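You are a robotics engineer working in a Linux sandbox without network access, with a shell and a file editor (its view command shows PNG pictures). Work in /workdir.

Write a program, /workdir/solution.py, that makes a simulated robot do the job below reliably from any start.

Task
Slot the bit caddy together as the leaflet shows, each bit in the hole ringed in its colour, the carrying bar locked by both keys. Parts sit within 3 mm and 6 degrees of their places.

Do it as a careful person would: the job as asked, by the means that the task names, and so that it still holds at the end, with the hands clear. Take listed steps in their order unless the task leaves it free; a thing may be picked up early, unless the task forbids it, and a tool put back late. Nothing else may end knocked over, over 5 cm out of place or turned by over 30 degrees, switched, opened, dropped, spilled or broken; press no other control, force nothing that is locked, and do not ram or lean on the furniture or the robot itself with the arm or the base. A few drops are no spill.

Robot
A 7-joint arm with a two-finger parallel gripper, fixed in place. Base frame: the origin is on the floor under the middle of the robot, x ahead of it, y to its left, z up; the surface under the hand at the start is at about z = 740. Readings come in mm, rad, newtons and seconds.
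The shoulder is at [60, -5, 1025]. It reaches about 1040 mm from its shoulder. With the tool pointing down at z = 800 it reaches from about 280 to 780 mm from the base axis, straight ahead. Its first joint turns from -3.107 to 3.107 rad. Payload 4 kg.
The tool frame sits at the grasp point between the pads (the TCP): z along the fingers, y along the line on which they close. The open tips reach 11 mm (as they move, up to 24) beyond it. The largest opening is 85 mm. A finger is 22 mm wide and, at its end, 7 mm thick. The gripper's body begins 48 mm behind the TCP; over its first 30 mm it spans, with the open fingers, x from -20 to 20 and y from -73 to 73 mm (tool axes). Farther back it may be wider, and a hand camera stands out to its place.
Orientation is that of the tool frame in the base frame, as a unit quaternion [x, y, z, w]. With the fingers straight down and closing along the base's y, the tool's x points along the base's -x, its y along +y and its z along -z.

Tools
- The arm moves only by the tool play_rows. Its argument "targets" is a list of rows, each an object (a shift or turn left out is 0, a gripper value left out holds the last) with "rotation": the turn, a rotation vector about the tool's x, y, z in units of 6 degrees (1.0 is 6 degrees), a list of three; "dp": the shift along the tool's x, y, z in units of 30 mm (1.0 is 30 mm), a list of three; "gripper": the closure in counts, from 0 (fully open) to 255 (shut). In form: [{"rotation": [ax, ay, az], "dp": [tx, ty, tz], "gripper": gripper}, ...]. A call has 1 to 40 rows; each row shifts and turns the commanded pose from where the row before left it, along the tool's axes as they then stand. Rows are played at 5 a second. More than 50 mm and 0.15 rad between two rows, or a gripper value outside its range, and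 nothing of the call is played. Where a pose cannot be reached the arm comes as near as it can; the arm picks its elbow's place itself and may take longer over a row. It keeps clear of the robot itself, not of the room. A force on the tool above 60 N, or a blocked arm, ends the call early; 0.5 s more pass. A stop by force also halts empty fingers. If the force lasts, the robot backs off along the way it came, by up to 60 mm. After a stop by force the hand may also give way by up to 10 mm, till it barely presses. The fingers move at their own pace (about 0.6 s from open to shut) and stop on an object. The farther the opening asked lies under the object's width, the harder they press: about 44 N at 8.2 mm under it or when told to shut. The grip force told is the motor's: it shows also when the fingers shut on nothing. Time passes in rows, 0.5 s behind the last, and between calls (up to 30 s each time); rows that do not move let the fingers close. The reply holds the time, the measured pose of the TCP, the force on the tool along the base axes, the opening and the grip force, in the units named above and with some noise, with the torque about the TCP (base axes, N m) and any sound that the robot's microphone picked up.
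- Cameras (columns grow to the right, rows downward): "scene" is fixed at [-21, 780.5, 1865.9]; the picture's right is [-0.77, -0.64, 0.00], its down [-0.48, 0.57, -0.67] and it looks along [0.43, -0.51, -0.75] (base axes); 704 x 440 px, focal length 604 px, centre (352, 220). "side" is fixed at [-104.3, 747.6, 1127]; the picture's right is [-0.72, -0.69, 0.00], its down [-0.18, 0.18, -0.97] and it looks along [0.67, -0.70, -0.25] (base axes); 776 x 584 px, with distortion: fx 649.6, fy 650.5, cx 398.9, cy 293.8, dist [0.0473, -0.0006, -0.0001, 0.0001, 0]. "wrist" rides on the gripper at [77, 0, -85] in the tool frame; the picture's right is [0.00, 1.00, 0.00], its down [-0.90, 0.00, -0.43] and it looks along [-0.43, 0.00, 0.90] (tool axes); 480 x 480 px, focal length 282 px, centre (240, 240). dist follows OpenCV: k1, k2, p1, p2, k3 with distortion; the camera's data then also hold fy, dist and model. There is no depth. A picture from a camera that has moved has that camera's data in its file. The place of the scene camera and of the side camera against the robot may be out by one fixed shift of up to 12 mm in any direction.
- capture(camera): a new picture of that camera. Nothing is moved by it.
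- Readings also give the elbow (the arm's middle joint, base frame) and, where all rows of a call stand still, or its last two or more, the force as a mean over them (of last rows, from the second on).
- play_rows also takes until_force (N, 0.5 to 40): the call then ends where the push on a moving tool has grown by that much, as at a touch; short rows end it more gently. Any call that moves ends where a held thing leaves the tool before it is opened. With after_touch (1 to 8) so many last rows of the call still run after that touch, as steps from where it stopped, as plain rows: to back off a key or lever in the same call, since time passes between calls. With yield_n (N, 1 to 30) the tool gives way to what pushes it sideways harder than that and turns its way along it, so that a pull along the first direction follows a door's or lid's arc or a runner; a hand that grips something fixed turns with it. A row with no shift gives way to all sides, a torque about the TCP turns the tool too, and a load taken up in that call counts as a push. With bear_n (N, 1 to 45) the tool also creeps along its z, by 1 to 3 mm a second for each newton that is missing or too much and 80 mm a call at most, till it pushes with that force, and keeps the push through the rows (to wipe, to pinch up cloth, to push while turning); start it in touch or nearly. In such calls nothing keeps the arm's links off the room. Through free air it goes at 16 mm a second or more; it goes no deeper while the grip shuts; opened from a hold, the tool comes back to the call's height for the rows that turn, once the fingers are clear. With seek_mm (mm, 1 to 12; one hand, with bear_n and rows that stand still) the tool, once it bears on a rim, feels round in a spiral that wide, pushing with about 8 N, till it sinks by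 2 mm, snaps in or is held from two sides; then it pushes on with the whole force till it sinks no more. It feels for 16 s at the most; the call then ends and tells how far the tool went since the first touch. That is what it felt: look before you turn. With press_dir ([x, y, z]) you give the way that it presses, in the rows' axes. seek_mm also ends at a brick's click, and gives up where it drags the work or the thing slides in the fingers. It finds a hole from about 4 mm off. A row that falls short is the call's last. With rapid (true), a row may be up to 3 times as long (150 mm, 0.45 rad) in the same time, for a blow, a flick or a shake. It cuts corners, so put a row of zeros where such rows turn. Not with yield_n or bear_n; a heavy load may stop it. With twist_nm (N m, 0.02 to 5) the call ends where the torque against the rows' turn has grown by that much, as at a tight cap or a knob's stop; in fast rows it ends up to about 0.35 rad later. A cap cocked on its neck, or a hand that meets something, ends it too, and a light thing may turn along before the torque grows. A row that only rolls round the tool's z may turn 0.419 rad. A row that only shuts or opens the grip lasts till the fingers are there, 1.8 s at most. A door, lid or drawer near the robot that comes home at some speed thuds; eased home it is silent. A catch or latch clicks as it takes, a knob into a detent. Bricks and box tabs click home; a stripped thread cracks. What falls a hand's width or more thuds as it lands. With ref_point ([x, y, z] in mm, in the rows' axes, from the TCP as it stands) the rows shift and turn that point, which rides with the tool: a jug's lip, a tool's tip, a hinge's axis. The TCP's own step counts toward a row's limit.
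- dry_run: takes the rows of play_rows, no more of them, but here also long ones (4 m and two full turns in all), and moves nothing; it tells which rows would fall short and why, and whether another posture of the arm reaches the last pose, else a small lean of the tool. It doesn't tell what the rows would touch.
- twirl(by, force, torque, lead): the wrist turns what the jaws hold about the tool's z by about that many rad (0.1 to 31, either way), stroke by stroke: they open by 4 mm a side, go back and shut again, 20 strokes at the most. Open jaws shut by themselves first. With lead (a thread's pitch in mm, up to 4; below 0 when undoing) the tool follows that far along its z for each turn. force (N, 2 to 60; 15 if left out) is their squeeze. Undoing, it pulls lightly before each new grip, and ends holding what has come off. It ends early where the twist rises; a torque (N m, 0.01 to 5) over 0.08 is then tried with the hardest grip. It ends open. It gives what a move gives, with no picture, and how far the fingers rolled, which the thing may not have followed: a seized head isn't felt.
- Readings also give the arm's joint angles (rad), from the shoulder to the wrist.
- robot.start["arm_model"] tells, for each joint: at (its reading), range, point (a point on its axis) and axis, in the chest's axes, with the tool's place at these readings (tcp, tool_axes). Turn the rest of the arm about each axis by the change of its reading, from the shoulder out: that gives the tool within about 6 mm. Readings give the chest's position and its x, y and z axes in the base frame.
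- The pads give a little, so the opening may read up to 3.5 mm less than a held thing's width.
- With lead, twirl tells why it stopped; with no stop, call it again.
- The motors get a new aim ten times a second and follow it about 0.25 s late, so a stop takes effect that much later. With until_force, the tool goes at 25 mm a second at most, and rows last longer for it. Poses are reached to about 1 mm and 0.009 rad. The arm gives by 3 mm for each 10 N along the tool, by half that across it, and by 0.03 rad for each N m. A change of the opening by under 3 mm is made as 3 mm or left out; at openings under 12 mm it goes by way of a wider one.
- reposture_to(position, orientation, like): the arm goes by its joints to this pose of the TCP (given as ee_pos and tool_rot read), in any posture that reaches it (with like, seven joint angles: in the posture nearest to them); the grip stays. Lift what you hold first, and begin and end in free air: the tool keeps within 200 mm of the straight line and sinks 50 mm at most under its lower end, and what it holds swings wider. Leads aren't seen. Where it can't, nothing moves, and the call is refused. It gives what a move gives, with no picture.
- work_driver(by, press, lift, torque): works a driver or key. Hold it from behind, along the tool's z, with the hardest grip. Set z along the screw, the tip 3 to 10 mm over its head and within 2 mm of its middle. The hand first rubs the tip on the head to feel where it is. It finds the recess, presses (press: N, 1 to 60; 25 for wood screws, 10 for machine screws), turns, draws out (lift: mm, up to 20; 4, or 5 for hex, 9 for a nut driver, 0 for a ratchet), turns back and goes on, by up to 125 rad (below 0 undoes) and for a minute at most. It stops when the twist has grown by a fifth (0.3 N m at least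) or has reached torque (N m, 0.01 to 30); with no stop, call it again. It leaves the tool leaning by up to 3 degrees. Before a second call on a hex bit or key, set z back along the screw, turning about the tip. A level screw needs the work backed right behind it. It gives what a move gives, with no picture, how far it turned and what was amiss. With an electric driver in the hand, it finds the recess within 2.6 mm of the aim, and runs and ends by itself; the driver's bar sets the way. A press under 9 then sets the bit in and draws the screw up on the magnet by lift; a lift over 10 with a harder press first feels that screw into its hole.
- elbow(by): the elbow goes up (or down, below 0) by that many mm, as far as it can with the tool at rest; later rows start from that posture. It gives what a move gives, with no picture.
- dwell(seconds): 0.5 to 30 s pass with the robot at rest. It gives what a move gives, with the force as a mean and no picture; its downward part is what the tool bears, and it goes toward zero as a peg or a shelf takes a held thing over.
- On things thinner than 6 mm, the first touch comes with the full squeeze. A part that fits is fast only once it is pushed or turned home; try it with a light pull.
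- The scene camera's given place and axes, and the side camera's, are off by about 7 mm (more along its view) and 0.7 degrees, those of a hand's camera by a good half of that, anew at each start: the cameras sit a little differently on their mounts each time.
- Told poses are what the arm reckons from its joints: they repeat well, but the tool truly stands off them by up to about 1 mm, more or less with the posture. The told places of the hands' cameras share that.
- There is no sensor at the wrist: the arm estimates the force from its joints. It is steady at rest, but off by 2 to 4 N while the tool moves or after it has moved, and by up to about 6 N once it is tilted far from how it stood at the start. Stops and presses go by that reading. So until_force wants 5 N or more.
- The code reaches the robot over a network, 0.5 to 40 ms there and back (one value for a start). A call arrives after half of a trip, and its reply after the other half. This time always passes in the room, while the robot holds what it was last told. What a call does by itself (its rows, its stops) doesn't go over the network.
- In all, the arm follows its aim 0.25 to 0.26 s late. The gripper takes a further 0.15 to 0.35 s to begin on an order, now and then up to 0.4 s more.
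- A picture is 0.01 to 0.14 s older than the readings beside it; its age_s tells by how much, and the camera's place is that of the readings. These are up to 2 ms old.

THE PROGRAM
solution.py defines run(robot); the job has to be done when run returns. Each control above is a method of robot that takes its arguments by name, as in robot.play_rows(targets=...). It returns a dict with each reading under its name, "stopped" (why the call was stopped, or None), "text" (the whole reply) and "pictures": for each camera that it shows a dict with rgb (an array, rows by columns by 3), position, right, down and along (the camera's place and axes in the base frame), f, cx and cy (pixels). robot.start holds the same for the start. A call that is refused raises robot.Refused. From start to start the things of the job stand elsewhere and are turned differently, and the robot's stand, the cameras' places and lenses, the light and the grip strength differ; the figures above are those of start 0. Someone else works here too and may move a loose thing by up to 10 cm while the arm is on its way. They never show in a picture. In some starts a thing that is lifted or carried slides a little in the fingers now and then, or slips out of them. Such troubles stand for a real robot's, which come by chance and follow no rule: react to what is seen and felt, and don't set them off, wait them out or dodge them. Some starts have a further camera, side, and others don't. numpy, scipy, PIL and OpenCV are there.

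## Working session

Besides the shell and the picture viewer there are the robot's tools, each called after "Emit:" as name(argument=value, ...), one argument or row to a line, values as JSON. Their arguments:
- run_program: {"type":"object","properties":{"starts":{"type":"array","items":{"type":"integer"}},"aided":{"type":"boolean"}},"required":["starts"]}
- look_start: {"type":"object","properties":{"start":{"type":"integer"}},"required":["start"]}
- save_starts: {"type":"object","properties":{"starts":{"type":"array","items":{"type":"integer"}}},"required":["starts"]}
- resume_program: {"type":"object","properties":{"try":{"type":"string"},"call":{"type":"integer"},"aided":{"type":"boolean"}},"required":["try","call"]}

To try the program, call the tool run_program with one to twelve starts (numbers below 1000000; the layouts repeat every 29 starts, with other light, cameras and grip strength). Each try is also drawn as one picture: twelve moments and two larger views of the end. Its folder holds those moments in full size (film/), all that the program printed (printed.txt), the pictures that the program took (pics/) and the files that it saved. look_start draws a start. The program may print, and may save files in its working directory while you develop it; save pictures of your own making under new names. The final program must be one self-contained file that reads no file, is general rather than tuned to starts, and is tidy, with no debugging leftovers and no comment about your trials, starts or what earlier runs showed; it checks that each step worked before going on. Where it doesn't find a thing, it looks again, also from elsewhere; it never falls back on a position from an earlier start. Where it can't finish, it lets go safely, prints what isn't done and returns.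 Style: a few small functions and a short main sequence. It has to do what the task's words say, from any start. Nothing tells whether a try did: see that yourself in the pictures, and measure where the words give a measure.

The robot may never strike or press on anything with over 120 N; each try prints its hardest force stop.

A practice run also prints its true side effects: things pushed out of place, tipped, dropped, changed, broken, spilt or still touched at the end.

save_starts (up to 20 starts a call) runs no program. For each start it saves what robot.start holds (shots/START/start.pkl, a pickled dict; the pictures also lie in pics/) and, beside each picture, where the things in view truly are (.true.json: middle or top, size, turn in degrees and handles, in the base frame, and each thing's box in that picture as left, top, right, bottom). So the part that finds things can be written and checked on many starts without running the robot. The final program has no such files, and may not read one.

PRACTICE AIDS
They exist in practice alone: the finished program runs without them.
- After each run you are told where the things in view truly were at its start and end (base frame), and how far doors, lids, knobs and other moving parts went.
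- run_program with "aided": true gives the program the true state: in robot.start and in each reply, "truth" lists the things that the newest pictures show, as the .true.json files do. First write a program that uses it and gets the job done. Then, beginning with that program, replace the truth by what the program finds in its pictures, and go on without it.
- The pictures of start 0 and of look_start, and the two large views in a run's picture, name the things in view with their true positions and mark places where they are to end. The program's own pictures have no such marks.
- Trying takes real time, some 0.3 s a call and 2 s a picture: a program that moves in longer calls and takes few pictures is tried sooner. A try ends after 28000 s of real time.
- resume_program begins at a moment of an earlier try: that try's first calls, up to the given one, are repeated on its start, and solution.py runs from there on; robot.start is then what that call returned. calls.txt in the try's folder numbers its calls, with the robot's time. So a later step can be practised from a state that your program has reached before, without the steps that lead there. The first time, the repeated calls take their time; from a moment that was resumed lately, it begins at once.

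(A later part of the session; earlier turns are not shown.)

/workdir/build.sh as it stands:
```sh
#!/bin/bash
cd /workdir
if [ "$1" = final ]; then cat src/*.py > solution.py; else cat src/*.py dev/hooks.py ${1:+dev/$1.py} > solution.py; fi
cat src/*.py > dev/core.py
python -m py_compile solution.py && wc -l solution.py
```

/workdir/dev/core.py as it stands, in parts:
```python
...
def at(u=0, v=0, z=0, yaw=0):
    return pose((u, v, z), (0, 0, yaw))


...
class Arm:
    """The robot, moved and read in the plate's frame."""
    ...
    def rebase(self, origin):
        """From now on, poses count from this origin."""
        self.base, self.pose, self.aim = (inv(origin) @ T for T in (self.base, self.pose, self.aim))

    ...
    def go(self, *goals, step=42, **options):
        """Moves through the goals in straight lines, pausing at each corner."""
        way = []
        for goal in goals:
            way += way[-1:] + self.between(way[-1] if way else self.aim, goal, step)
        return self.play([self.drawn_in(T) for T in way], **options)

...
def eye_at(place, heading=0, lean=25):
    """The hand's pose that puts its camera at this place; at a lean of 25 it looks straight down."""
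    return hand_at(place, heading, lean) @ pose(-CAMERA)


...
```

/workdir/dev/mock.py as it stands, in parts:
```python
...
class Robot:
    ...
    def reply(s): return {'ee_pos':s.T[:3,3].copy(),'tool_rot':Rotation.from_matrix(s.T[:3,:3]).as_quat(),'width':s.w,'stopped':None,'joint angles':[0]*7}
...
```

Emit:
run_program(
  starts=[252,254,239,256,234,242,250,253,135,232,235,244],
  aided=true,
)

```text
start 252: the program ran to its end; ended at 41 s after 23 calls; force stops 0; side effects: none; picture: runs/012_start252/film.png
truly, at the start (base frame, mm): gable end middle [445.0, 360.0, 826.0], turned 0.0 degrees; long side rail middle [570.0, 245.0, 772.0], turned -90.0 degrees; gable end middle [445.0, 305.0, 826.0], turned 0.0 degrees; long side rail middle [630.0, 245.0, 772.0], turned -90.0 degrees; tenoned rail middle [633.0, -65.0, 782.0], turned -90.0 degrees; cross divider middle [445.0, 250.0, 772.0], turned 0.0 degrees; cross divider middle [445.0, 197.0, 772.0], turned 0.0 degrees; cross divider middle [445.0, 144.0, 772.0], turned 0.0 degrees; white boring bit middle [565.0, -344.0, 795.0], turned -90.0 degrees; yellow boring bit middle [495.0, -406.0, 795.0], turned -90.0 degrees; orange boring bit middle [565.0, -468.0, 795.0], turned -90.0 degrees; red boring bit middle [495.0, -282.0, 795.0], turned -90.0 degrees; green boring bit middle [551.0, -569.0, 748.0], turned -64.0 degrees; blue boring bit middle [628.0, -252.0, 761.0], turned -125.0 degrees; purple boring bit middle [446.0, -335.0, 762.0], turned -164.0 degrees; black boring bit middle [635.0, -416.0, 762.0], turned -54.0 degrees
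truly, at the end (base frame, mm): gable end middle [445.0, 360.0, 826.0], turned 0.0 degrees; long side rail middle [570.0, 245.0, 772.0], turned -90.0 degrees; gable end middle [445.0, 305.0, 826.0], turned 0.0 degrees; long side rail middle [630.0, 245.0, 772.0], turned -90.0 degrees; tenoned rail middle [633.0, -65.0, 782.0], turned -90.0 degrees; cross divider middle [445.0, 250.0, 772.0], turned 0.0 degrees; cross divider middle [445.0, 197.0, 772.0], turned 0.0 degrees; cross divider middle [445.0, 144.0, 772.0], turned 0.0 degrees; white boring bit middle [565.0, -344.0, 795.0], turned -90.0 degrees; yellow boring bit middle [495.0, -406.0, 795.0], turned -90.0 degrees; orange boring bit middle [565.0, -468.0, 795.0], turned -90.0 degrees; red boring bit middle [495.0, -282.0, 795.0], turned -90.0 degrees; green boring bit middle [551.0, -569.0, 748.0], turned -64.0 degrees; blue boring bit middle [628.0, -252.0, 761.0], turned -125.0 degrees; purple boring bit middle [446.0, -335.0, 762.0], turned -164.0 degrees; black boring bit middle [634.0, -415.0, 762.0], turned -55.0 degrees
Stopped: the arm was stopped on its way. Not in place: gable, gable, tenoned rail, side rail, side rail, divider, divider, divider, black, purple, blue, green, red, orange, yellow, white, bar, key, key

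start 254: the program ran to its end; ended at 376 s after 167 calls; force stops 0; side effects: none; picture: runs/012_start254/film.png
truly, at the start (base frame, mm): gable end middle [495.0, 510.0, 826.0], turned 0.0 degrees; long side rail middle [620.0, 395.0, 772.0], turned -90.0 degrees; gable end middle [495.0, 455.0, 826.0], turned 0.0 degrees; long side rail middle [680.0, 395.0, 772.0], turned -90.0 degrees; tenoned rail middle [683.0, 85.0, 782.0], turned -90.0 degrees; cross divider middle [495.0, 400.0, 772.0], turned 0.0 degrees; cross divider middle [495.0, 347.0, 772.0], turned 0.0 degrees; cross divider middle [495.0, 294.0, 772.0], turned 0.0 degrees; white boring bit middle [615.0, -194.0, 795.0], turned -90.0 degrees; yellow boring bit middle [545.0, -256.0, 795.0], turned -90.0 degrees; orange boring bit middle [615.0, -318.0, 795.0], turned -90.0 degrees; red boring bit middle [545.0, -132.0, 795.0], turned -90.0 degrees; green boring bit middle [531.0, -458.0, 748.0], turned -121.0 degrees; blue boring bit middle [682.0, -150.0, 761.0], turned -19.0 degrees; purple boring bit middle [545.0, -194.0, 795.0], turned -90.0 degrees; black boring bit middle [731.0, -274.0, 756.0], turned -142.0 degrees
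truly, at the end (base frame, mm): gable end middle [495.0, 510.0, 826.0], turned 0.0 degrees; long side rail middle [620.0, 395.0, 772.0], turned -90.0 degrees; gable end middle [495.0, 455.0, 826.0], turned 0.0 degrees; long side rail middle [680.0, 395.0, 772.0], turned -90.0 degrees; tenoned rail middle [683.0, 85.0, 782.0], turned -90.0 degrees; cross divider middle [495.0, 400.0, 772.0], turned 0.0 degrees; cross divider middle [495.0, 347.0, 772.0], turned 0.0 degrees; cross divider middle [495.0, 294.0, 772.0], turned 0.0 degrees; white boring bit middle [615.0, -194.0, 795.0], turned -90.0 degrees; yellow boring bit middle [545.0, -256.0, 795.0], turned -90.0 degrees; orange boring bit middle [615.0, -318.0, 795.0], turned -90.0 degrees; red boring bit middle [545.0, -132.0, 795.0], turned -90.0 degrees; green boring bit middle [615.0, -132.0, 795.0], turned -154.0 degrees; blue boring bit middle [545.0, -317.0, 795.0], turned 89.0 degrees; purple boring bit middle [545.0, -194.0, 795.0], turned -90.0 degrees; black boring bit middle [731.0, -272.0, 752.0], turned -133.0 degrees
STOCK ['black 99', 'green 4']
Trying again: the blue is not as it seemed.
Stopped: the black is not to be seen. Not in place: gable, gable, tenoned rail, side rail, side rail, divider, divider, divider, black, purple, blue, green, red, orange, yellow, white, bar, key, key

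start 239: the program ran to its end; ended at 294 s after 129 calls; force stops 0; side effects: none; picture: runs/012_start239/film.png
truly, at the start (base frame, mm): gable end middle [569.0, -60.0, 826.0], turned -45.0 degrees; long side rail middle [576.0, -230.0, 772.0], turned -135.0 degrees; gable end middle [530.0, -99.0, 826.0], turned -45.0 degrees; long side rail middle [619.0, -272.0, 772.0], turned -135.0 degrees; tenoned rail middle [402.0, -494.0, 782.0], turned -135.0 degrees; cross divider middle [491.0, -138.0, 772.0], turned -45.0 degrees; cross divider middle [454.0, -175.0, 772.0], turned -45.0 degrees; cross divider middle [416.0, -213.0, 772.0], turned -45.0 degrees; white boring bit middle [156.0, -643.0, 795.0], turned -135.0 degrees; yellow boring bit middle [63.0, -637.0, 795.0], turned -135.0 degrees; orange boring bit middle [68.0, -730.0, 795.0], turned -135.0 degrees; red boring bit middle [150.0, -549.0, 795.0], turned -135.0 degrees; green boring bit middle [-2.0, -709.0, 760.0], turned -133.0 degrees; blue boring bit middle [200.0, -599.0, 795.0], turned -135.0 degrees; purple boring bit middle [67.0, -563.0, 762.0], turned -40.0 degrees; black boring bit middle [180.0, -730.0, 757.0], turned 5.0 degrees
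truly, at the end (base frame, mm): gable end middle [569.0, -60.0, 826.0], turned -45.0 degrees; long side rail middle [576.0, -230.0, 772.0], turned -135.0 degrees; gable end middle [530.0, -99.0, 826.0], turned -45.0 degrees; long side rail middle [619.0, -272.0, 772.0], turned -135.0 degrees; tenoned rail middle [402.0, -494.0, 782.0], turned -135.0 degrees; cross divider middle [491.0, -138.0, 772.0], turned -45.0 degrees; cross divider middle [454.0, -175.0, 772.0], turned -45.0 degrees; cross divider middle [416.0, -213.0, 772.0], turned -45.0 degrees; white boring bit middle [156.0, -643.0, 795.0], turned -135.0 degrees; yellow boring bit middle [63.0, -637.0, 795.0], turned -135.0 degrees; orange boring bit middle [68.0, -730.0, 795.0], turned -135.0 degrees; red boring bit middle [151.0, -549.0, 795.0], turned -135.0 degrees; green boring bit middle [-2.0, -709.0, 760.0], turned -133.0 degrees; blue boring bit middle [200.0, -599.0, 795.0], turned -135.0 degrees; purple boring bit middle [107.0, -593.0, 795.0], turned 60.0 degrees; black boring bit middle [180.0, -730.0, 757.0], turned 5.0 degrees
STOCK ['black 99', 'green 6']
Trying again: there is no room to take the green.
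Trying again: there is no room to take the green.
Trying again: there is no room to take the green.
Trying again: the purple is not as it seemed.
Stopped: the arm was stopped on its way. Not in place: gable, gable, tenoned rail, side rail, side rail, divider, divider, divider, black, purple, blue, green, red, orange, yellow, white, bar, key, key

start 256: the program ran to its end; ended at 435 s after 164 calls; force stops 0; side effects: none; picture: runs/012_start256/film.png
truly, at the start (base frame, mm): gable end middle [495.0, 560.0, 826.0], turned 0.0 degrees; long side rail middle [620.0, 445.0, 772.0], turned -90.0 degrees; gable end middle [495.0, 505.0, 826.0], turned 0.0 degrees; long side rail middle [680.0, 445.0, 772.0], turned -90.0 degrees; tenoned rail middle [683.0, 135.0, 782.0], turned -90.0 degrees; cross divider middle [495.0, 450.0, 772.0], turned 0.0 degrees; cross divider middle [495.0, 397.0, 772.0], turned 0.0 degrees; cross divider middle [495.0, 344.0, 772.0], turned 0.0 degrees; white boring bit middle [615.0, -144.0, 795.0], turned -90.0 degrees; yellow boring bit middle [545.0, -206.0, 795.0], turned -90.0 degrees; orange boring bit middle [615.0, -268.0, 795.0], turned -90.0 degrees; red boring bit middle [545.0, -82.0, 795.0], turned -90.0 degrees; green boring bit middle [577.0, -305.0, 760.0], turned -86.0 degrees; blue boring bit middle [652.0, -61.0, 761.0], turned -155.0 degrees; purple boring bit middle [502.0, -130.0, 762.0], turned 2.0 degrees; black boring bit middle [615.0, -206.0, 795.0], turned -90.0 degrees
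truly, at the end (base frame, mm): gable end middle [495.0, 560.0, 826.0], turned 0.0 degrees; long side rail middle [620.0, 445.0, 772.0], turned -90.0 degrees; gable end middle [495.0, 505.0, 826.0], turned 0.0 degrees; long side rail middle [680.0, 445.0, 772.0], turned -90.0 degrees; tenoned rail middle [683.0, 135.0, 782.0], turned -90.0 degrees; cross divider middle [495.0, 450.0, 772.0], turned 0.0 degrees; cross divider middle [495.0, 397.0, 772.0], turned 0.0 degrees; cross divider middle [495.0, 344.0, 772.0], turned 0.0 degrees; white boring bit middle [615.0, -144.0, 795.0], turned -90.0 degrees; yellow boring bit middle [545.0, -206.0, 795.0], turned -90.0 degrees; orange boring bit middle [615.0, -268.0, 795.0], turned -90.0 degrees; red boring bit middle [545.0, -82.0, 795.0], turned -90.0 degrees; green boring bit middle [545.0, -268.0, 795.0], turned 110.0 degrees; blue boring bit middle [615.0, -81.0, 795.0], turned -1.0 degrees; purple boring bit middle [546.0, -144.0, 795.0], turned 131.0 degrees; black boring bit middle [615.0, -206.0, 795.0], turned -90.0 degrees
Trying again: the blue is not as it seemed.
Trying again: the fingers missed the green.
Trying again: the arm was stopped on its way.
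Stopped: the arm was stopped on its way. Not in place: gable, gable, tenoned rail, side rail, side rail, divider, divider, divider, black, purple, blue, green, red, orange, yellow, white, bar, key, key

start 234: the program ran to its end; ended at 41 s after 23 calls; force stops 0; side effects: none; picture: runs/012_start234/film.png
truly, at the start (base frame, mm): gable end middle [495.0, 360.0, 826.0], turned 0.0 degrees; long side rail middle [620.0, 245.0, 772.0], turned -90.0 degrees; gable end middle [495.0, 305.0, 826.0], turned 0.0 degrees; long side rail middle [680.0, 245.0, 772.0], turned -90.0 degrees; tenoned rail middle [683.0, -65.0, 782.0], turned -90.0 degrees; cross divider middle [495.0, 250.0, 772.0], turned 0.0 degrees; cross divider middle [495.0, 197.0, 772.0], turned 0.0 degrees; cross divider middle [495.0, 144.0, 772.0], turned 0.0 degrees; white boring bit middle [615.0, -344.0, 795.0], turned -90.0 degrees; yellow boring bit middle [545.0, -406.0, 795.0], turned -90.0 degrees; orange boring bit middle [615.0, -468.0, 795.0], turned -90.0 degrees; red boring bit middle [545.0, -282.0, 795.0], turned -90.0 degrees; green boring bit middle [501.0, -486.0, 760.0], turned 47.0 degrees; blue boring bit middle [615.0, -282.0, 795.0], turned -90.0 degrees; purple boring bit middle [502.0, -328.0, 762.0], turned -1.0 degrees; black boring bit middle [640.0, -416.0, 795.0], turned -5.0 degrees
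truly, at the end (base frame, mm): gable end middle [495.0, 360.0, 826.0], turned 0.0 degrees; long side rail middle [620.0, 245.0, 772.0], turned -90.0 degrees; gable end middle [495.0, 305.0, 826.0], turned 0.0 degrees; long side rail middle [680.0, 245.0, 772.0], turned -90.0 degrees; tenoned rail middle [683.0, -65.0, 782.0], turned -90.0 degrees; cross divider middle [495.0, 250.0, 772.0], turned 0.0 degrees; cross divider middle [495.0, 197.0, 772.0], turned 0.0 degrees; cross divider middle [495.0, 144.0, 772.0], turned 0.0 degrees; white boring bit middle [615.0, -344.0, 795.0], turned -90.0 degrees; yellow boring bit middle [545.0, -406.0, 795.0], turned -90.0 degrees; orange boring bit middle [615.0, -468.0, 795.0], turned -90.0 degrees; red boring bit middle [545.0, -282.0, 795.0], turned -90.0 degrees; green boring bit middle [501.0, -486.0, 760.0], turned 47.0 degrees; blue boring bit middle [615.0, -282.0, 795.0], turned -90.0 degrees; purple boring bit middle [502.0, -328.0, 762.0], turned -1.0 degrees; black boring bit middle [640.0, -416.0, 795.0], turned -5.0 degrees
Stopped: the arm was stopped on its way. Not in place: gable, gable, tenoned rail, side rail, side rail, divider, divider, divider, black, purple, blue, green, red, orange, yellow, white, bar, key, key

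start 242: the program did not end by itself; ended at 66 s after 45 calls; force stops 0; side effects: none; picture: runs/012_start242/film.png
truly, at the start (base frame, mm): gable end middle [495.0, 460.0, 826.0], turned 0.0 degrees; long side rail middle [620.0, 345.0, 772.0], turned -90.0 degrees; gable end middle [495.0, 405.0, 826.0], turned 0.0 degrees; long side rail middle [680.0, 345.0, 772.0], turned -90.0 degrees; tenoned rail middle [683.0, 35.0, 782.0], turned -90.0 degrees; cross divider middle [495.0, 350.0, 772.0], turned 0.0 degrees; cross divider middle [495.0, 297.0, 772.0], turned 0.0 degrees; cross divider middle [495.0, 244.0, 772.0], turned 0.0 degrees; white boring bit middle [615.0, -244.0, 795.0], turned -90.0 degrees; yellow boring bit middle [545.0, -306.0, 795.0], turned -90.0 degrees; orange boring bit middle [615.0, -368.0, 795.0], turned -90.0 degrees; red boring bit middle [545.0, -182.0, 795.0], turned -90.0 degrees; green boring bit middle [474.0, -409.0, 760.0], turned -82.0 degrees; blue boring bit middle [710.0, -213.0, 783.0], turned -27.0 degrees; purple boring bit middle [545.0, -244.0, 795.0], turned -90.0 degrees; black boring bit middle [615.0, -306.0, 795.0], turned -90.0 degrees
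truly, at the end (base frame, mm): gable end middle [495.0, 460.0, 826.0], turned 0.0 degrees; long side rail middle [620.0, 345.0, 772.0], turned -90.0 degrees; gable end middle [495.0, 405.0, 826.0], turned 0.0 degrees; long side rail middle [680.0, 345.0, 772.0], turned -90.0 degrees; tenoned rail middle [683.0, 35.0, 782.0], turned -90.0 degrees; cross divider middle [495.0, 350.0, 772.0], turned 0.0 degrees; cross divider middle [495.0, 297.0, 772.0], turned 0.0 degrees; cross divider middle [495.0, 244.0, 772.0], turned 0.0 degrees; white boring bit middle [615.0, -244.0, 795.0], turned -90.0 degrees; yellow boring bit middle [545.0, -306.0, 795.0], turned -90.0 degrees; orange boring bit middle [615.0, -368.0, 795.0], turned -90.0 degrees; red boring bit middle [545.0, -182.0, 795.0], turned -90.0 degrees; green boring bit middle [474.0, -409.0, 760.0], turned -82.0 degrees; blue boring bit middle [710.0, -213.0, 783.0], turned -27.0 degrees; purple boring bit middle [545.0, -244.0, 795.0], turned -90.0 degrees; black boring bit middle [615.0, -306.0, 795.0], turned -90.0 degrees

start 250: the program ran to its end; ended at 883 s after 403 calls; force stops 0; side effects: none; picture: runs/012_start250/film.png
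truly, at the start (base frame, mm): gable end middle [495.0, 510.0, 826.0], turned 0.0 degrees; long side rail middle [620.0, 395.0, 772.0], turned -90.0 degrees; gable end middle [495.0, 455.0, 826.0], turned 0.0 degrees; long side rail middle [680.0, 395.0, 772.0], turned -90.0 degrees; tenoned rail middle [683.0, 85.0, 782.0], turned -90.0 degrees; cross divider middle [495.0, 400.0, 772.0], turned 0.0 degrees; cross divider middle [495.0, 347.0, 772.0], turned 0.0 degrees; cross divider middle [495.0, 294.0, 772.0], turned 0.0 degrees; white boring bit middle [615.0, -194.0, 795.0], turned -90.0 degrees; yellow boring bit middle [545.0, -256.0, 795.0], turned -90.0 degrees; orange boring bit middle [615.0, -318.0, 795.0], turned -90.0 degrees; red boring bit middle [545.0, -132.0, 795.0], turned -90.0 degrees; green boring bit middle [475.0, -361.0, 760.0], turned 102.0 degrees; blue boring bit middle [666.0, -145.0, 761.0], turned 7.0 degrees; purple boring bit middle [545.0, -194.0, 795.0], turned -90.0 degrees; black boring bit middle [640.0, -248.0, 795.0], turned -78.0 degrees
truly, at the end (base frame, mm): gable end middle [550.0, 198.0, 830.0], turned 0.0 degrees; long side rail middle [494.0, 86.0, 796.0], turned -90.0 degrees; gable end middle [551.0, -27.0, 830.0], turned 0.0 degrees; long side rail middle [606.0, 86.0, 796.0], turned -90.0 degrees; tenoned rail middle [550.0, 86.0, 786.0], turned -90.0 degrees; cross divider middle [550.0, 142.0, 796.0], turned 0.0 degrees; cross divider middle [551.0, 30.0, 796.0], turned 0.0 degrees; cross divider middle [551.0, 86.0, 796.0], turned 0.0 degrees; white boring bit middle [615.0, -194.0, 795.0], turned -90.0 degrees; yellow boring bit middle [545.0, -256.0, 795.0], turned -90.0 degrees; orange boring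 bit middle [615.0, -318.0, 795.0], turned -90.0 degrees; red boring bit middle [545.0, -132.0, 795.0], turned -90.0 degrees; green boring bit middle [615.0, -133.0, 819.0], turned 158.0 degrees; blue boring bit middle [579.0, 114.0, 799.0], turned 175.0 degrees; purple boring bit middle [578.0, 57.0, 799.0], turned -90.0 degrees; black boring bit middle [578.0, 2.0, 799.0], turned 12.0 degrees
Trying again: the green is not as it seemed.
Trying again: the green is not as it seemed.
Trying again: the green is not as it seemed.
Trying again: the green is not where it was.
Stopped: the green is not to be seen. Not in place: green, red, orange, yellow, white, bar, key, key

start 253: the program did not end by itself; ended at 67 s after 45 calls; force stops 0; side effects: none; picture: runs/012_start253/film.png
truly, at the start (base frame, mm): gable end middle [545.0, 460.0, 826.0], turned 0.0 degrees; long side rail middle [670.0, 345.0, 772.0], turned -90.0 degrees; gable end middle [545.0, 405.0, 826.0], turned 0.0 degrees; long side rail middle [730.0, 345.0, 772.0], turned -90.0 degrees; tenoned rail middle [733.0, 35.0, 782.0], turned -90.0 degrees; cross divider middle [545.0, 350.0, 772.0], turned 0.0 degrees; cross divider middle [545.0, 297.0, 772.0], turned 0.0 degrees; cross divider middle [545.0, 244.0, 772.0], turned 0.0 degrees; white boring bit middle [665.0, -244.0, 795.0], turned -90.0 degrees; yellow boring bit middle [595.0, -306.0, 795.0], turned -90.0 degrees; orange boring bit middle [665.0, -368.0, 795.0], turned -90.0 degrees; red boring bit middle [595.0, -182.0, 795.0], turned -90.0 degrees; green boring bit middle [567.0, -414.0, 758.0], turned -149.0 degrees; blue boring bit middle [678.0, -93.0, 779.0], turned 20.0 degrees; purple boring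 bit middle [569.0, -231.0, 778.0], turned 143.0 degrees; black boring bit middle [665.0, -306.0, 795.0], turned -90.0 degrees
truly, at the end (base frame, mm): gable end middle [545.0, 460.0, 826.0], turned 0.0 degrees; long side rail middle [670.0, 345.0, 772.0], turned -90.0 degrees; gable end middle [545.0, 405.0, 826.0], turned 0.0 degrees; long side rail middle [730.0, 345.0, 772.0], turned -90.0 degrees; tenoned rail middle [733.0, 35.0, 782.0], turned -90.0 degrees; cross divider middle [545.0, 350.0, 772.0], turned 0.0 degrees; cross divider middle [545.0, 297.0, 772.0], turned 0.0 degrees; cross divider middle [545.0, 244.0, 772.0], turned 0.0 degrees; white boring bit middle [665.0, -244.0, 795.0], turned -90.0 degrees; yellow boring bit middle [595.0, -306.0, 795.0], turned -90.0 degrees; orange boring bit middle [665.0, -368.0, 795.0], turned -90.0 degrees; red boring bit middle [595.0, -182.0, 795.0], turned -90.0 degrees; green boring bit middle [567.0, -414.0, 758.0], turned -149.0 degrees; blue boring bit middle [678.0, -93.0, 779.0], turned 19.0 degrees; purple boring bit middle [569.0, -231.0, 778.0], turned 143.0 degrees; black boring bit middle [665.0, -306.0, 795.0], turned -90.0 degrees

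start 135: the program did not end by itself; ended at 68 s after 45 calls; force stops 0; side effects: none; picture: runs/012_start135/film.png
truly, at the start (base frame, mm): gable end middle [495.0, 410.0, 826.0], turned 0.0 degrees; long side rail middle [620.0, 295.0, 772.0], turned -90.0 degrees; gable end middle [495.0, 355.0, 826.0], turned 0.0 degrees; long side rail middle [680.0, 295.0, 772.0], turned -90.0 degrees; tenoned rail middle [683.0, -15.0, 782.0], turned -90.0 degrees; cross divider middle [495.0, 300.0, 772.0], turned 0.0 degrees; cross divider middle [495.0, 247.0, 772.0], turned 0.0 degrees; cross divider middle [495.0, 194.0, 772.0], turned 0.0 degrees; white boring bit middle [615.0, -294.0, 795.0], turned -90.0 degrees; yellow boring bit middle [545.0, -356.0, 795.0], turned -90.0 degrees; orange boring bit middle [617.0, -416.0, 796.0], turned -93.0 degrees; red boring bit middle [545.0, -232.0, 795.0], turned -90.0 degrees; green boring bit middle [591.0, -463.0, 768.0], turned -117.0 degrees; blue boring bit middle [676.0, -213.0, 761.0], turned 13.0 degrees; purple boring bit middle [513.0, -312.0, 762.0], turned -173.0 degrees; black boring bit middle [669.0, -327.0, 764.0], turned 35.0 degrees
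truly, at the end (base frame, mm): gable end middle [495.0, 410.0, 826.0], turned 0.0 degrees; long side rail middle [620.0, 295.0, 772.0], turned -90.0 degrees; gable end middle [495.0, 355.0, 826.0], turned 0.0 degrees; long side rail middle [680.0, 295.0, 772.0], turned -90.0 degrees; tenoned rail middle [683.0, -15.0, 782.0], turned -90.0 degrees; cross divider middle [495.0, 300.0, 772.0], turned 0.0 degrees; cross divider middle [495.0, 247.0, 772.0], turned 0.0 degrees; cross divider middle [495.0, 194.0, 772.0], turned 0.0 degrees; white boring bit middle [615.0, -294.0, 795.0], turned -90.0 degrees; yellow boring bit middle [545.0, -356.0, 795.0], turned -90.0 degrees; orange boring bit middle [617.0, -416.0, 796.0], turned -93.0 degrees; red boring bit middle [545.0, -232.0, 795.0], turned -90.0 degrees; green boring bit middle [591.0, -463.0, 768.0], turned -117.0 degrees; blue boring bit middle [676.0, -213.0, 761.0], turned 13.0 degrees; purple boring bit middle [513.0, -312.0, 762.0], turned -173.0 degrees; black boring bit middle [669.0, -327.0, 764.0], turned 35.0 degrees

start 232: the program did not end by itself; ended at 68 s after 45 calls; force stops 0; side effects: none; picture: runs/012_start232/film.png
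truly, at the start (base frame, mm): gable end middle [495.0, 460.0, 826.0], turned 0.0 degrees; long side rail middle [620.0, 345.0, 772.0], turned -90.0 degrees; gable end middle [495.0, 405.0, 826.0], turned 0.0 degrees; long side rail middle [680.0, 345.0, 772.0], turned -90.0 degrees; tenoned rail middle [683.0, 35.0, 782.0], turned -90.0 degrees; cross divider middle [495.0, 350.0, 772.0], turned 0.0 degrees; cross divider middle [495.0, 297.0, 772.0], turned 0.0 degrees; cross divider middle [495.0, 244.0, 772.0], turned 0.0 degrees; white boring bit middle [615.0, -244.0, 795.0], turned -90.0 degrees; yellow boring bit middle [545.0, -306.0, 795.0], turned -90.0 degrees; orange boring bit middle [615.0, -368.0, 795.0], turned -90.0 degrees; red boring bit middle [545.0, -182.0, 795.0], turned -90.0 degrees; green boring bit middle [552.0, -408.0, 760.0], turned -100.0 degrees; blue boring bit middle [670.0, -160.0, 761.0], turned 137.0 degrees; purple boring bit middle [545.0, -244.0, 795.0], turned -90.0 degrees; black boring bit middle [615.0, -306.0, 795.0], turned -90.0 degrees
truly, at the end (base frame, mm): gable end middle [495.0, 460.0, 826.0], turned 0.0 degrees; long side rail middle [620.0, 345.0, 772.0], turned -90.0 degrees; gable end middle [495.0, 405.0, 826.0], turned 0.0 degrees; long side rail middle [680.0, 345.0, 772.0], turned -90.0 degrees; tenoned rail middle [683.0, 35.0, 782.0], turned -90.0 degrees; cross divider middle [495.0, 350.0, 772.0], turned 0.0 degrees; cross divider middle [495.0, 297.0, 772.0], turned 0.0 degrees; cross divider middle [495.0, 244.0, 772.0], turned 0.0 degrees; white boring bit middle [615.0, -244.0, 795.0], turned -90.0 degrees; yellow boring bit middle [545.0, -306.0, 795.0], turned -90.0 degrees; orange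 boring bit middle [615.0, -368.0, 795.0], turned -90.0 degrees; red boring bit middle [545.0, -182.0, 795.0], turned -90.0 degrees; green boring bit middle [552.0, -408.0, 760.0], turned -100.0 degrees; blue boring bit middle [670.0, -160.0, 761.0], turned 137.0 degrees; purple boring bit middle [545.0, -244.0, 795.0], turned -90.0 degrees; black boring bit middle [615.0, -306.0, 795.0], turned -90.0 degrees

start 235: the program ran to its end; ended at 504 s after 219 calls; force stops 0; side effects: none; picture: runs/012_start235/film.png
truly, at the start (base frame, mm): gable end middle [95.0, 605.0, 826.0], turned 45.0 degrees; long side rail middle [265.0, 612.0, 772.0], turned -45.0 degrees; gable end middle [134.0, 566.0, 826.0], turned 45.0 degrees; long side rail middle [308.0, 654.0, 772.0], turned -45.0 degrees; tenoned rail middle [529.0, 437.0, 782.0], turned -45.0 degrees; cross divider middle [173.0, 527.0, 772.0], turned 45.0 degrees; cross divider middle [211.0, 489.0, 772.0], turned 45.0 degrees; cross divider middle [248.0, 452.0, 772.0], turned 45.0 degrees; white boring bit middle [678.0, 192.0, 795.0], turned -45.0 degrees; yellow boring bit middle [672.0, 98.0, 795.0], turned -45.0 degrees; orange boring bit middle [766.0, 104.0, 795.0], turned -45.0 degrees; red boring bit middle [585.0, 186.0, 795.0], turned -45.0 degrees; green boring bit middle [665.0, 55.0, 760.0], turned -137.0 degrees; blue boring bit middle [692.0, 277.0, 760.0], turned -88.0 degrees; purple boring bit middle [570.0, 131.0, 762.0], turned 41.0 degrees; black boring bit middle [776.0, 214.0, 757.0], turned -2.0 degrees
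truly, at the end (base frame, mm): gable end middle [95.0, 605.0, 826.0], turned 45.0 degrees; long side rail middle [265.0, 612.0, 772.0], turned -45.0 degrees; gable end middle [134.0, 566.0, 826.0], turned 45.0 degrees; long side rail middle [308.0, 654.0, 772.0], turned -45.0 degrees; tenoned rail middle [529.0, 437.0, 782.0], turned -45.0 degrees; cross divider middle [173.0, 527.0, 772.0], turned 45.0 degrees; cross divider middle [211.0, 489.0, 772.0], turned 45.0 degrees; cross divider middle [248.0, 452.0, 772.0], turned 45.0 degrees; white boring bit middle [678.0, 192.0, 795.0], turned -45.0 degrees; yellow boring bit middle [672.0, 98.0, 795.0], turned -45.0 degrees; orange boring bit middle [766.0, 104.0, 795.0], turned -45.0 degrees; red boring bit middle [585.0, 186.0, 795.0], turned -45.0 degrees; green boring bit middle [668.0, 60.0, 760.0], turned -133.0 degrees; blue boring bit middle [629.0, 141.0, 795.0], turned 178.0 degrees; purple boring bit middle [570.0, 131.0, 762.0], turned 42.0 degrees; black boring bit middle [776.0, 214.0, 757.0], turned -2.0 degrees
STOCK ['black 99', 'purple 99']
Trying again: the green is not as it seemed.
Trying again: the green is not as it seemed.
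Trying again: the fingers missed the green.
Stopped: the black is not to be seen. Not in place: gable, gable, tenoned rail, side rail, side rail, divider, divider, divider, black, purple, blue, green, red, orange, yellow, white, bar, key, key

start 244: the program ran to its end; ended at 203 s after 87 calls; force stops 0; side effects: none; picture: runs/012_start244/film.png
truly, at the start (base frame, mm): gable end middle [711.0, 11.0, 826.0], turned -45.0 degrees; long side rail middle [718.0, -159.0, 772.0], turned -135.0 degrees; gable end middle [672.0, -28.0, 826.0], turned -45.0 degrees; long side rail middle [760.0, -202.0, 772.0], turned -135.0 degrees; tenoned rail middle [543.0, -423.0, 782.0], turned -135.0 degrees; cross divider middle [633.0, -67.0, 772.0], turned -45.0 degrees; cross divider middle [595.0, -105.0, 772.0], turned -45.0 degrees; cross divider middle [558.0, -142.0, 772.0], turned -45.0 degrees; white boring bit middle [298.0, -572.0, 795.0], turned -135.0 degrees; yellow boring bit middle [204.0, -566.0, 795.0], turned -135.0 degrees; orange boring bit middle [210.0, -660.0, 795.0], turned -135.0 degrees; red boring bit middle [292.0, -479.0, 795.0], turned -135.0 degrees; green boring bit middle [148.0, -667.0, 760.0], turned -146.0 degrees; blue boring bit middle [406.0, -547.0, 761.0], turned 145.0 degrees; purple boring bit middle [248.0, -523.0, 795.0], turned -135.0 degrees; black boring bit middle [294.0, -805.0, 752.0], turned -139.0 degrees
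truly, at the end (base frame, mm): gable end middle [711.0, 11.0, 826.0], turned -45.0 degrees; long side rail middle [718.0, -159.0, 772.0], turned -135.0 degrees; gable end middle [672.0, -28.0, 826.0], turned -45.0 degrees; long side rail middle [760.0, -202.0, 772.0], turned -135.0 degrees; tenoned rail middle [543.0, -423.0, 782.0], turned -135.0 degrees; cross divider middle [633.0, -67.0, 772.0], turned -45.0 degrees; cross divider middle [595.0, -105.0, 772.0], turned -45.0 degrees; cross divider middle [558.0, -142.0, 772.0], turned -45.0 degrees; white boring bit middle [298.0, -572.0, 795.0], turned -135.0 degrees; yellow boring bit middle [204.0, -566.0, 795.0], turned -135.0 degrees; orange boring bit middle [210.0, -660.0, 795.0], turned -135.0 degrees; red boring bit middle [292.0, -479.0, 795.0], turned -135.0 degrees; green boring bit middle [160.0, -611.0, 795.0], turned 39.0 degrees; blue boring bit middle [342.0, -529.0, 795.0], turned -27.0 degrees; purple boring bit middle [248.0, -523.0, 795.0], turned -135.0 degrees; black boring bit middle [294.0, -805.0, 752.0], turned -139.0 degrees
STOCK ['black 99']
Stopped: the arm was stopped on its way. Not in place: gable, gable, tenoned rail, side rail, side rail, divider, divider, divider, black, purple, blue, green, red, orange, yellow, white, bar, key, key
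```

```bash
cd /workdir; for s in 242 253 135 232; do echo "== $s"; cat runs/012_start$s/printed.txt | tail -3; tail -3 runs/012_start$s/log.txt | cut -c1-200; tail -2 runs/012_start$s/calls.txt | cut -c1-200; done; free -m; nproc; cat /sys/fs/cgroup/memory.max /sys/fs/cgroup/memory.peak /sys/fs/cgroup/memory.events 2>/dev/null
```

```text
== 242
  look v017_survey
  spot block 0.9 (array([  29.83, -310.11,  -24.1 ]), array([0., 0., 1.]), np.float64(-0.03))
  spot bar 0.94 (array([-133.31,    0.06,  -13.93]), array([0., 0., 1.]), np.float64(90.0))
44 65.8 s play_rows
45 65.8 s capture
== 253
  spot black 0.73 (array([  63.26, -340.45,  -24.61]), array([ 0.  , -0.03,  1.  ]), np.float64(0.0))
  spot purple 0.59 (array([ -67.58, -280.78,  -18.7 ]), array([0.84, 0.32, 0.43]), np.float64(0.16))
  spot blue 0.67 (array([  39.07, -117.35,   17.33]), array([ 0.9 , -0.25, -0.34]), np.float64(-2.14))
44 67.3 s play_rows
45 67.3 s capture
== 135
  look v017_survey
  spot block 0.88 (array([  27.8 , -311.25,  -24.65]), array([0., 0., 1.]), np.float64(-0.17))
  spot bar 0.91 (array([-133.94,   -1.04,  -13.92]), array([0., 0., 1.]), np.float64(89.77))
44 67.7 s play_rows
45 67.8 s capture
== 232
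  spot divider 0.7 (array([-55.14, 314.76, -22.91]), array([0., 0., 1.]), np.float64(0.0))
  spot key 0.76 (array([-104.29, -249.48,  -24.08]), array([0., 0., 1.]), np.float64(177.66))
  spot key 0.74 (array([-104.06, -319.68,  -24.14]), array([0., 0., 1.]), np.float64(2.57))
44 67.7 s play_rows
45 67.7 s capture
               total        used        free      shared  buff/cache   available
Mem:            3984         364        3332          13         511        3620
Swap:              0           0           0
2
```

```bash
cd /workdir && for s in 252 234 239 256 244; do echo "== $s"; grep -v -E "look|T NEW|T held" runs/012_start$s/log.txt | tail -5 | cut -c1-330; done
```

```text
== 252
calibration 1.0 -0.516780755299358 [-1.78 -0.36  4.35  0.08 -0.06 -0.03] [-0.22  3.7  -0.52  0.    0.    0.03] [ 0.38985429 -0.50217449  0.63881813]
 35.0 n3 [-55.   -0.2 190.8] e[ 0.1 -0.2 -0. ][-0.  -0.2  0.1] F[ 2. -2.  0.] w0.0    
 36.7 n2 [-54.7  -0.1 190.6] e[ 0.4 -0.1 -0.2][-0.  -0.1  0.1] F[ 1. -2.  0.] w85.3    
 40.4 n15 [-108.9  354.5  191.7] e[ 15.  -95.5   0.9][0.3 5.  0. ] F[ 1. -2. -0.] w85.3 q[ 1.1  1.4 -1.8]   
 41.5 n2 [-108.6  353.4  251.9] e[ 0.7 -1.   1.1][ 0.2 -0.3 -0.1] F[ 0. -1. -1.] w85.3    
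== 234
calibration 0.9905793688177108 -0.21678075529940344 [ 0.71 -1.46  2.62 -0.21 -0.03 -0.  ] [-1.59 -0.77 -0.22  0.    0.    0.05] [0.41635747 0.76856513 1.03340836]
 35.4 n3 [-54.5  -0.7 190.9] e[ 0.5 -0.7  0.1][ 0.2 -0.2 -0. ] F[-0.  0. -1.] w0.0    
 36.9 n2 [-55.2   0.  190.9] e[-0.2  0.   0.1][ 0.2 -0.1  0.1] F[ 1.  0. -0.] w85.2    
 40.2 n15 [-109.2  360.7  192. ] e[ 14.7 -89.3   1.2][0.2 5.  0.1] F[ 0. -0. -1.] w85.2 q[ 1.2  1.4 -1.7]   
 41.1 n2 [-109.7  359.9  251.3] e[ 0.5 -0.6  0.5][ 0.2 -0.   0.2] F[ 1. -2. -3.] w85.2    
== 239
  sits 0.89 [ 1.73  0.54 -0.24 -0.16 -0.03 -0.  ]
 287.6 n3 [ -66.  -279.3  161.3] e[1.  0.2 0.5][-0. -0.  0.] F[-1. -1.  0.] w15.7    
 289.4 n2 [ -66.4 -279.9  160.8] e[ 0.6 -0.4 -0. ][-0.  -0.2  0.1] F[-1. -2. -0.] w84.7    
 292.5 n23 [-72.7 -88.5 161.1] e[  21.2 -598.5    0.3][  1.4 -38.   -0.4] F[-1. -2.  0.] w84.7 q[-0.5 -0.6  1.7]   
 293.6 n2 [-72.6 -88.4 221.1] e[1.  0.2 0.3][-0.   0.2  0.2] F[-1. -1. -2.] w84.7    
== 256
 429.3 n3 [ -73.8 -192.7  175.8] e[ 27.9   5.  -15.2][0.1 0.8 0.6] F[ 3.  1. -5.] w28.4    
 430.3 n1 [ -73.6 -192.7  175.8] e[ 2.6 -1.4  2.9][0.1 0.8 0.6] F[ 3.  1. -5.] w28.4    
 432.2 n2 [ -73.7 -192.7  175.8] e[ 2.5 -1.4  2.9][0.1 0.8 0.6] F[ 3.  1. -5.] w84.8    
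 433.6 n16 [ -74.2 -183.7  177. ] e[  74.9 -483.8   26.2][  6.4 -28.5  11.5] F[ 2. -1. -3.] w84.8 q[-0.3 -0.4  1. ]   
 434.7 n2 [ -73.3 -183.   236.9] e[ 0.9  0.7 -0.1][-0.3  0.2 -0.2] F[-1.  1. -6.] w84.8    
== 244
  sits 0.95 [ 1.04 -0.64  0.37 -0.17  0.07  0.  ]
 198.0 n4 [ -68.8 -402.9  161.7] e[0.9 0.5 0.9][-0.1  0.   0.2] F[-2.  0. -2.] w16.0    
 199.8 n2 [ -68.6 -402.9  160.7] e[ 1.   0.5 -0.1][-0.  -0.1  0. ] F[-3.  0. -2.] w84.8    
 202.2 n26 [ -72.4 -207.7  161.3] e[  21.5 -717.7    0.5][  0.1 -39.1   0.2] F[-2. -2. -1.] w84.8 q[-0.4 -0.8  1.5]   
 203.5 n2 [ -71.8 -208.2  221.6] e[ 3.1 -0.4  0.8][-0.   0.4  0.4] F[-1.  1. -3.] w84.8    
```

```bash
cd /workdir && dmesg 2>/dev/null | tail -5; ls runs/012_start239/film; for s in 239 256 244 252; do echo "== $s"; grep -E " q\[" runs/012_start$s/log.txt | sed -e 's/ e\[.* q/ q/' | tail -22 | cut -c1-70 | paste - - ; done
```

```text
00_0s.png
01_15s.png
02_29s.png
03_48s.png
04_60s.png
05_77s.png
06_102s.png
07_135s.png
08_173s.png
09_220s.png
10_254s.png
11_294s.png
== 239
 18.6 n14 [-34.2 -60.2 161.5] q[0.1 0.4 0.3]   	 23.2 n14 [  0.   13.2 165.7] q[0.6 1.2 1.3]   
 26.4 n13 [-16.5   0.1  84.9] q[ 0.3  0.9 -0.1]   	 40.4 n15 [-125.   450.4  190.7] q[ 0.8  0.9 -1.6]   
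 42.9 n9 [ 65.7 449.  191.1] q[ 0.8  1.  -1.2]   	 45.3 n9 [ 65.8 260.  190.1] q[ 0.7  0.7 -0.9]   
 47.7 n9 [-124.1  260.2  190.8] q[ 0.5  0.6 -1. ]   	 50.5 n9 [-124.1   70.2  191.5] q[-0.1  0.5  0.2]   
 53.0 n9 [ 66.1  70.1 190.6] q[-0.3  0.6  0.4]   	 55.4 n9 [  65.3 -120.1  190.3] q[-0.5  0.7  0.9]   
 57.9 n9 [-124.2 -119.1  190.7] q[-0.6  0.7  1.3]   	 60.3 n9 [-124.2 -310.4  189.3] q[-0.7  1.   1.6]   
 62.7 n9 [  66.5 -310.1  190. ] q[-0.7  1.1  1.1]   	 65.4 n9 [  51.  -475.9  190.5] q[-0.7  1.5  1. ]   
 67.9 n9 [-123.8 -499.7  190.5] q[-0.7  1.4  1.4]   	 76.5 n19 [ -62.7 -458.5   84.3] q[-0.6  1.7 -0.3]   
 101.6 n17 [-112.6 -508.4  150. ] q[-0.7  1.3  1.4]   	 198.1 n19 [ -71.9 -303.7   74.5] q[-0.6  1.4 -0.4]   
 220.4 n18 [-148.7 -372.5  150.4] q[-0.7  1.   1.6]   	 246.2 n19 [ -76.  -326.8  108.2] q[-0.6  1.6 -0.3]   
 268.4 n22 [ -25.1 -279.    76.6] q[-0.8  0.   2.5]   	 292.5 n23 [-72.7 -88.5 161.1] q[-0.5 -0.6  1.7]   
== 256
 54.6 n9 [  65.8 -120.5  190.9] q[ 0.7  0.7 -0.7]   	 57.4 n9 [-123.6 -120.4  190.4] q[ 0.2  0.5 -0.3]   
 59.8 n9 [-124.5 -310.6  190.7] q[0.4 0.6 0.1]   	 62.2 n9 [  66.5 -309.9  190.3] q[ 0.6  0.7 -0.1]   
 64.6 n9 [  66.  -499.8  190.4] q[0.6 1.  0.3]   	 66.9 n9 [-123.6 -499.6  191.1] q[0.5 0.8 0.4]   
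 74.4 n20 [ -71.8 -310.5   86.8] q[ 0.1  1.1 -1.2]   	 120.8 n24 [ -21.4 -288.    82.3] q[1.  0.2 0.6]   
 148.9 n21 [  51.2 -137.7   86.4] q[ 0.4  0.9 -1.5]   	 161.3 n30 [  84.1 -155.5   50.7] q[0.8 1.1 1.5]   
 175.5 n21 [   0.8 -252.2  151.1] q[0.1 0.4 0.2]   	 197.5 n15 [  53.2 -136.6   86.3] q[ 0.3  0.9 -1.5]   
 210.3 n30 [  86.8 -153.4   49.8] q[0.7 1.2 1.5]   	 227.6 n39 [  61.  -199.5  104.5] q[ 1.   1.2 -2.5]   
 254.6 n18 [ -22.7 -483.    79.6] q[ 0.1  1.6 -0.9]   	 295.4 n17 [ -84.9 -511.5  150.4] q[0.3 0.7 0.6]   
 336.9 n18 [ -18.4 -459.1   86. ] q[ 0.1  1.3 -1. ]   	 377.5 n19 [ -87.  -415.5   39. ] q[ 0.5  0.8 -0.3]   
 391.5 n18 [-122.4 -416.1   69.6] q[-0.1  0.8 -1.3]   	 411.5 n28 [ -21.3 -407.2  104.2] q[0.6 0.1 1.1]   
 426.6 n25 [ -63.1 -188.6  166.5] q[-0.5 -0.5  1.2]   	 433.6 n16 [ -74.2 -183.7  177. ] q[-0.3 -0.4  1. ]   
== 244
 3.0 n10 [ 462.   -19.8 1102.8] q[ 0.   1.5 -0.7]   	 14.7 n14 [  0.6 -13.  164.9] q[-0.3  1.2 -1.4]   
 18.1 n14 [-33.4 -59.9 160.6] q[-0.1  0.4  0.1]   	 22.7 n14 [  0.2  12.8 165. ] q[0.2 1.2 1.3]   
 25.9 n13 [-16.9  -0.1  84.2] q[-0.1  0.9 -0. ]   	 39.9 n15 [-124.4  449.9  190.9] q[ 0.3  1.  -1.2]   
 42.3 n9 [ 66.3 449.6 190.1] q[ 0.2  1.2 -0.9]   	 44.8 n9 [ 65.9 260.  190.2] q[ 0.2  0.8 -0.7]   
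 47.2 n9 [-123.9  259.9  191.7] q[ 0.4  0.7 -1.1]   	 49.6 n9 [-124.    69.7  191. ] q[ 0.3  0.5 -0.6]   
 52.0 n9 [ 66.5  69.7 189.9] q[ 0.   0.6 -0.2]   	 54.4 n9 [  66.2 -120.4  190. ] q[-0.2  0.6  0.3]   
 56.9 n9 [-124.1 -120.5  190.6] q[-0.3  0.5  0.5]   	 59.3 n9 [-124.  -311.   189.9] q[-0.5  0.7  1.2]   
 61.7 n9 [  66.  -309.7  190.1] q[-0.4  0.8  0.8]   	 64.1 n9 [  66.  -500.1  190.7] q[-0.4  1.2  0.9]   
 66.5 n9 [-123.5 -500.   190.7] q[-0.5  1.   1.3]   	 74.6 n20 [ 160.3 -120.5  146.5] q[0.2 1.8 1.8]   
 99.2 n36 [  60.1 -198.3  105.5] q[ 0.1  0.6 -1.8]   	 135.6 n26 [   9.6 -454.6   74.8] q[-0.8  1.6 -2.4]   
 184.1 n36 [ -24.7 -403.4   63.5] q[-0.  -0.1  1.8]   	 202.2 n26 [ -72.4 -207.7  161.3] q[-0.4 -0.8  1.5]   
== 252
 3.1 n10 [ 458.2  -36.5 1097.2] q[0.2 1.5 0.6]   	 15.2 n14 [  0.3 -13.3 165.8] q[ 0.3  1.1 -1.6]   
 18.7 n14 [-33.8 -60.1 160.9] q[ 0.6  0.4 -0.1]   	 23.1 n14 [  0.8  13.  165.6] q[0.8 1.3 1. ]   
 26.3 n13 [-16.5  -0.3  84.8] q[ 0.6  0.9 -0.4]   	 40.4 n15 [-108.9  354.5  191.7] q[ 1.1  1.4 -1.8]   
```

View /workdir/runs/012_start239/film.png

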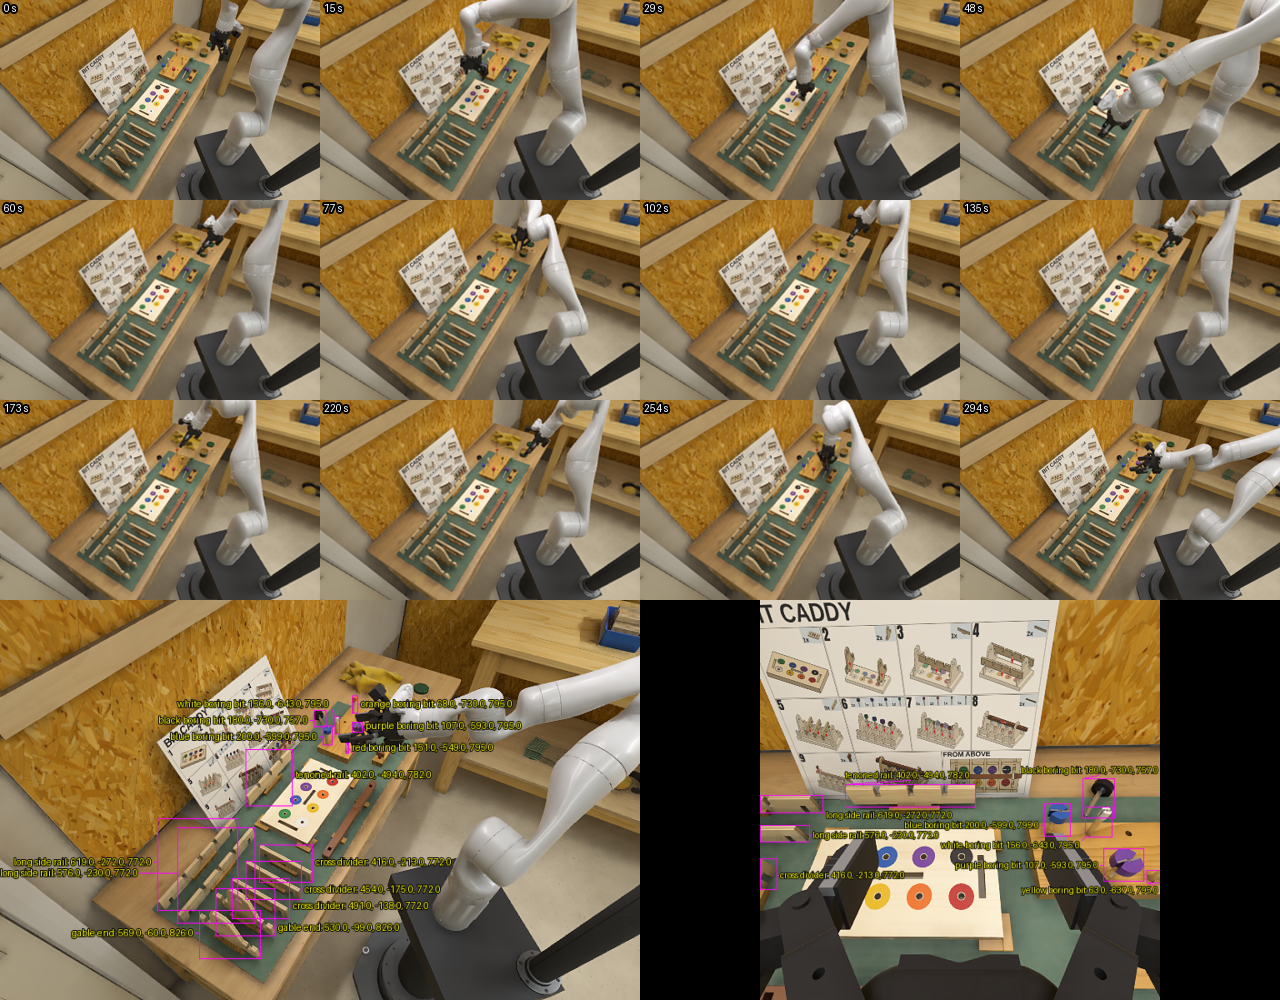

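```bash
cd /workdir && tail -5 runs/012_start252/calls.txt; tail -4 runs/012_start239/calls.txt; tail -8 runs/012_start256/calls.txt; cat > dev/x1.py <<'EOF'

def run(robot):
    arm = Arm(robot); arm.rebase(at(500,-65,776))
    print(arm.reply['joint angles'], arm.reply['elbow'])
    goal = eye_at((-90,450,300))
    for k in range(3):
        ok = arm.go(goal)
        print(ok, arm.reply['text'][:900])
        if ok: break
    print(robot.start['arm_model'])
EOF
./build.sh x1; rm -f /tmp/a.png
```

```text
19 33.5 s play_rows
20 35.0 s play_rows
21 36.7 s play_rows
22 40.4 s play_rows
23 41.5 s play_rows
126 287.6 s play_rows
127 289.4 s play_rows
128 292.5 s play_rows
129 293.6 s play_rows
157 422.3 s capture
158 426.6 s play_rows
159 428.2 s play_rows
160 429.3 s play_rows
161 430.3 s play_rows
162 432.2 s play_rows
163 433.6 s play_rows
164 434.7 s play_rows
1323 solution.py
```

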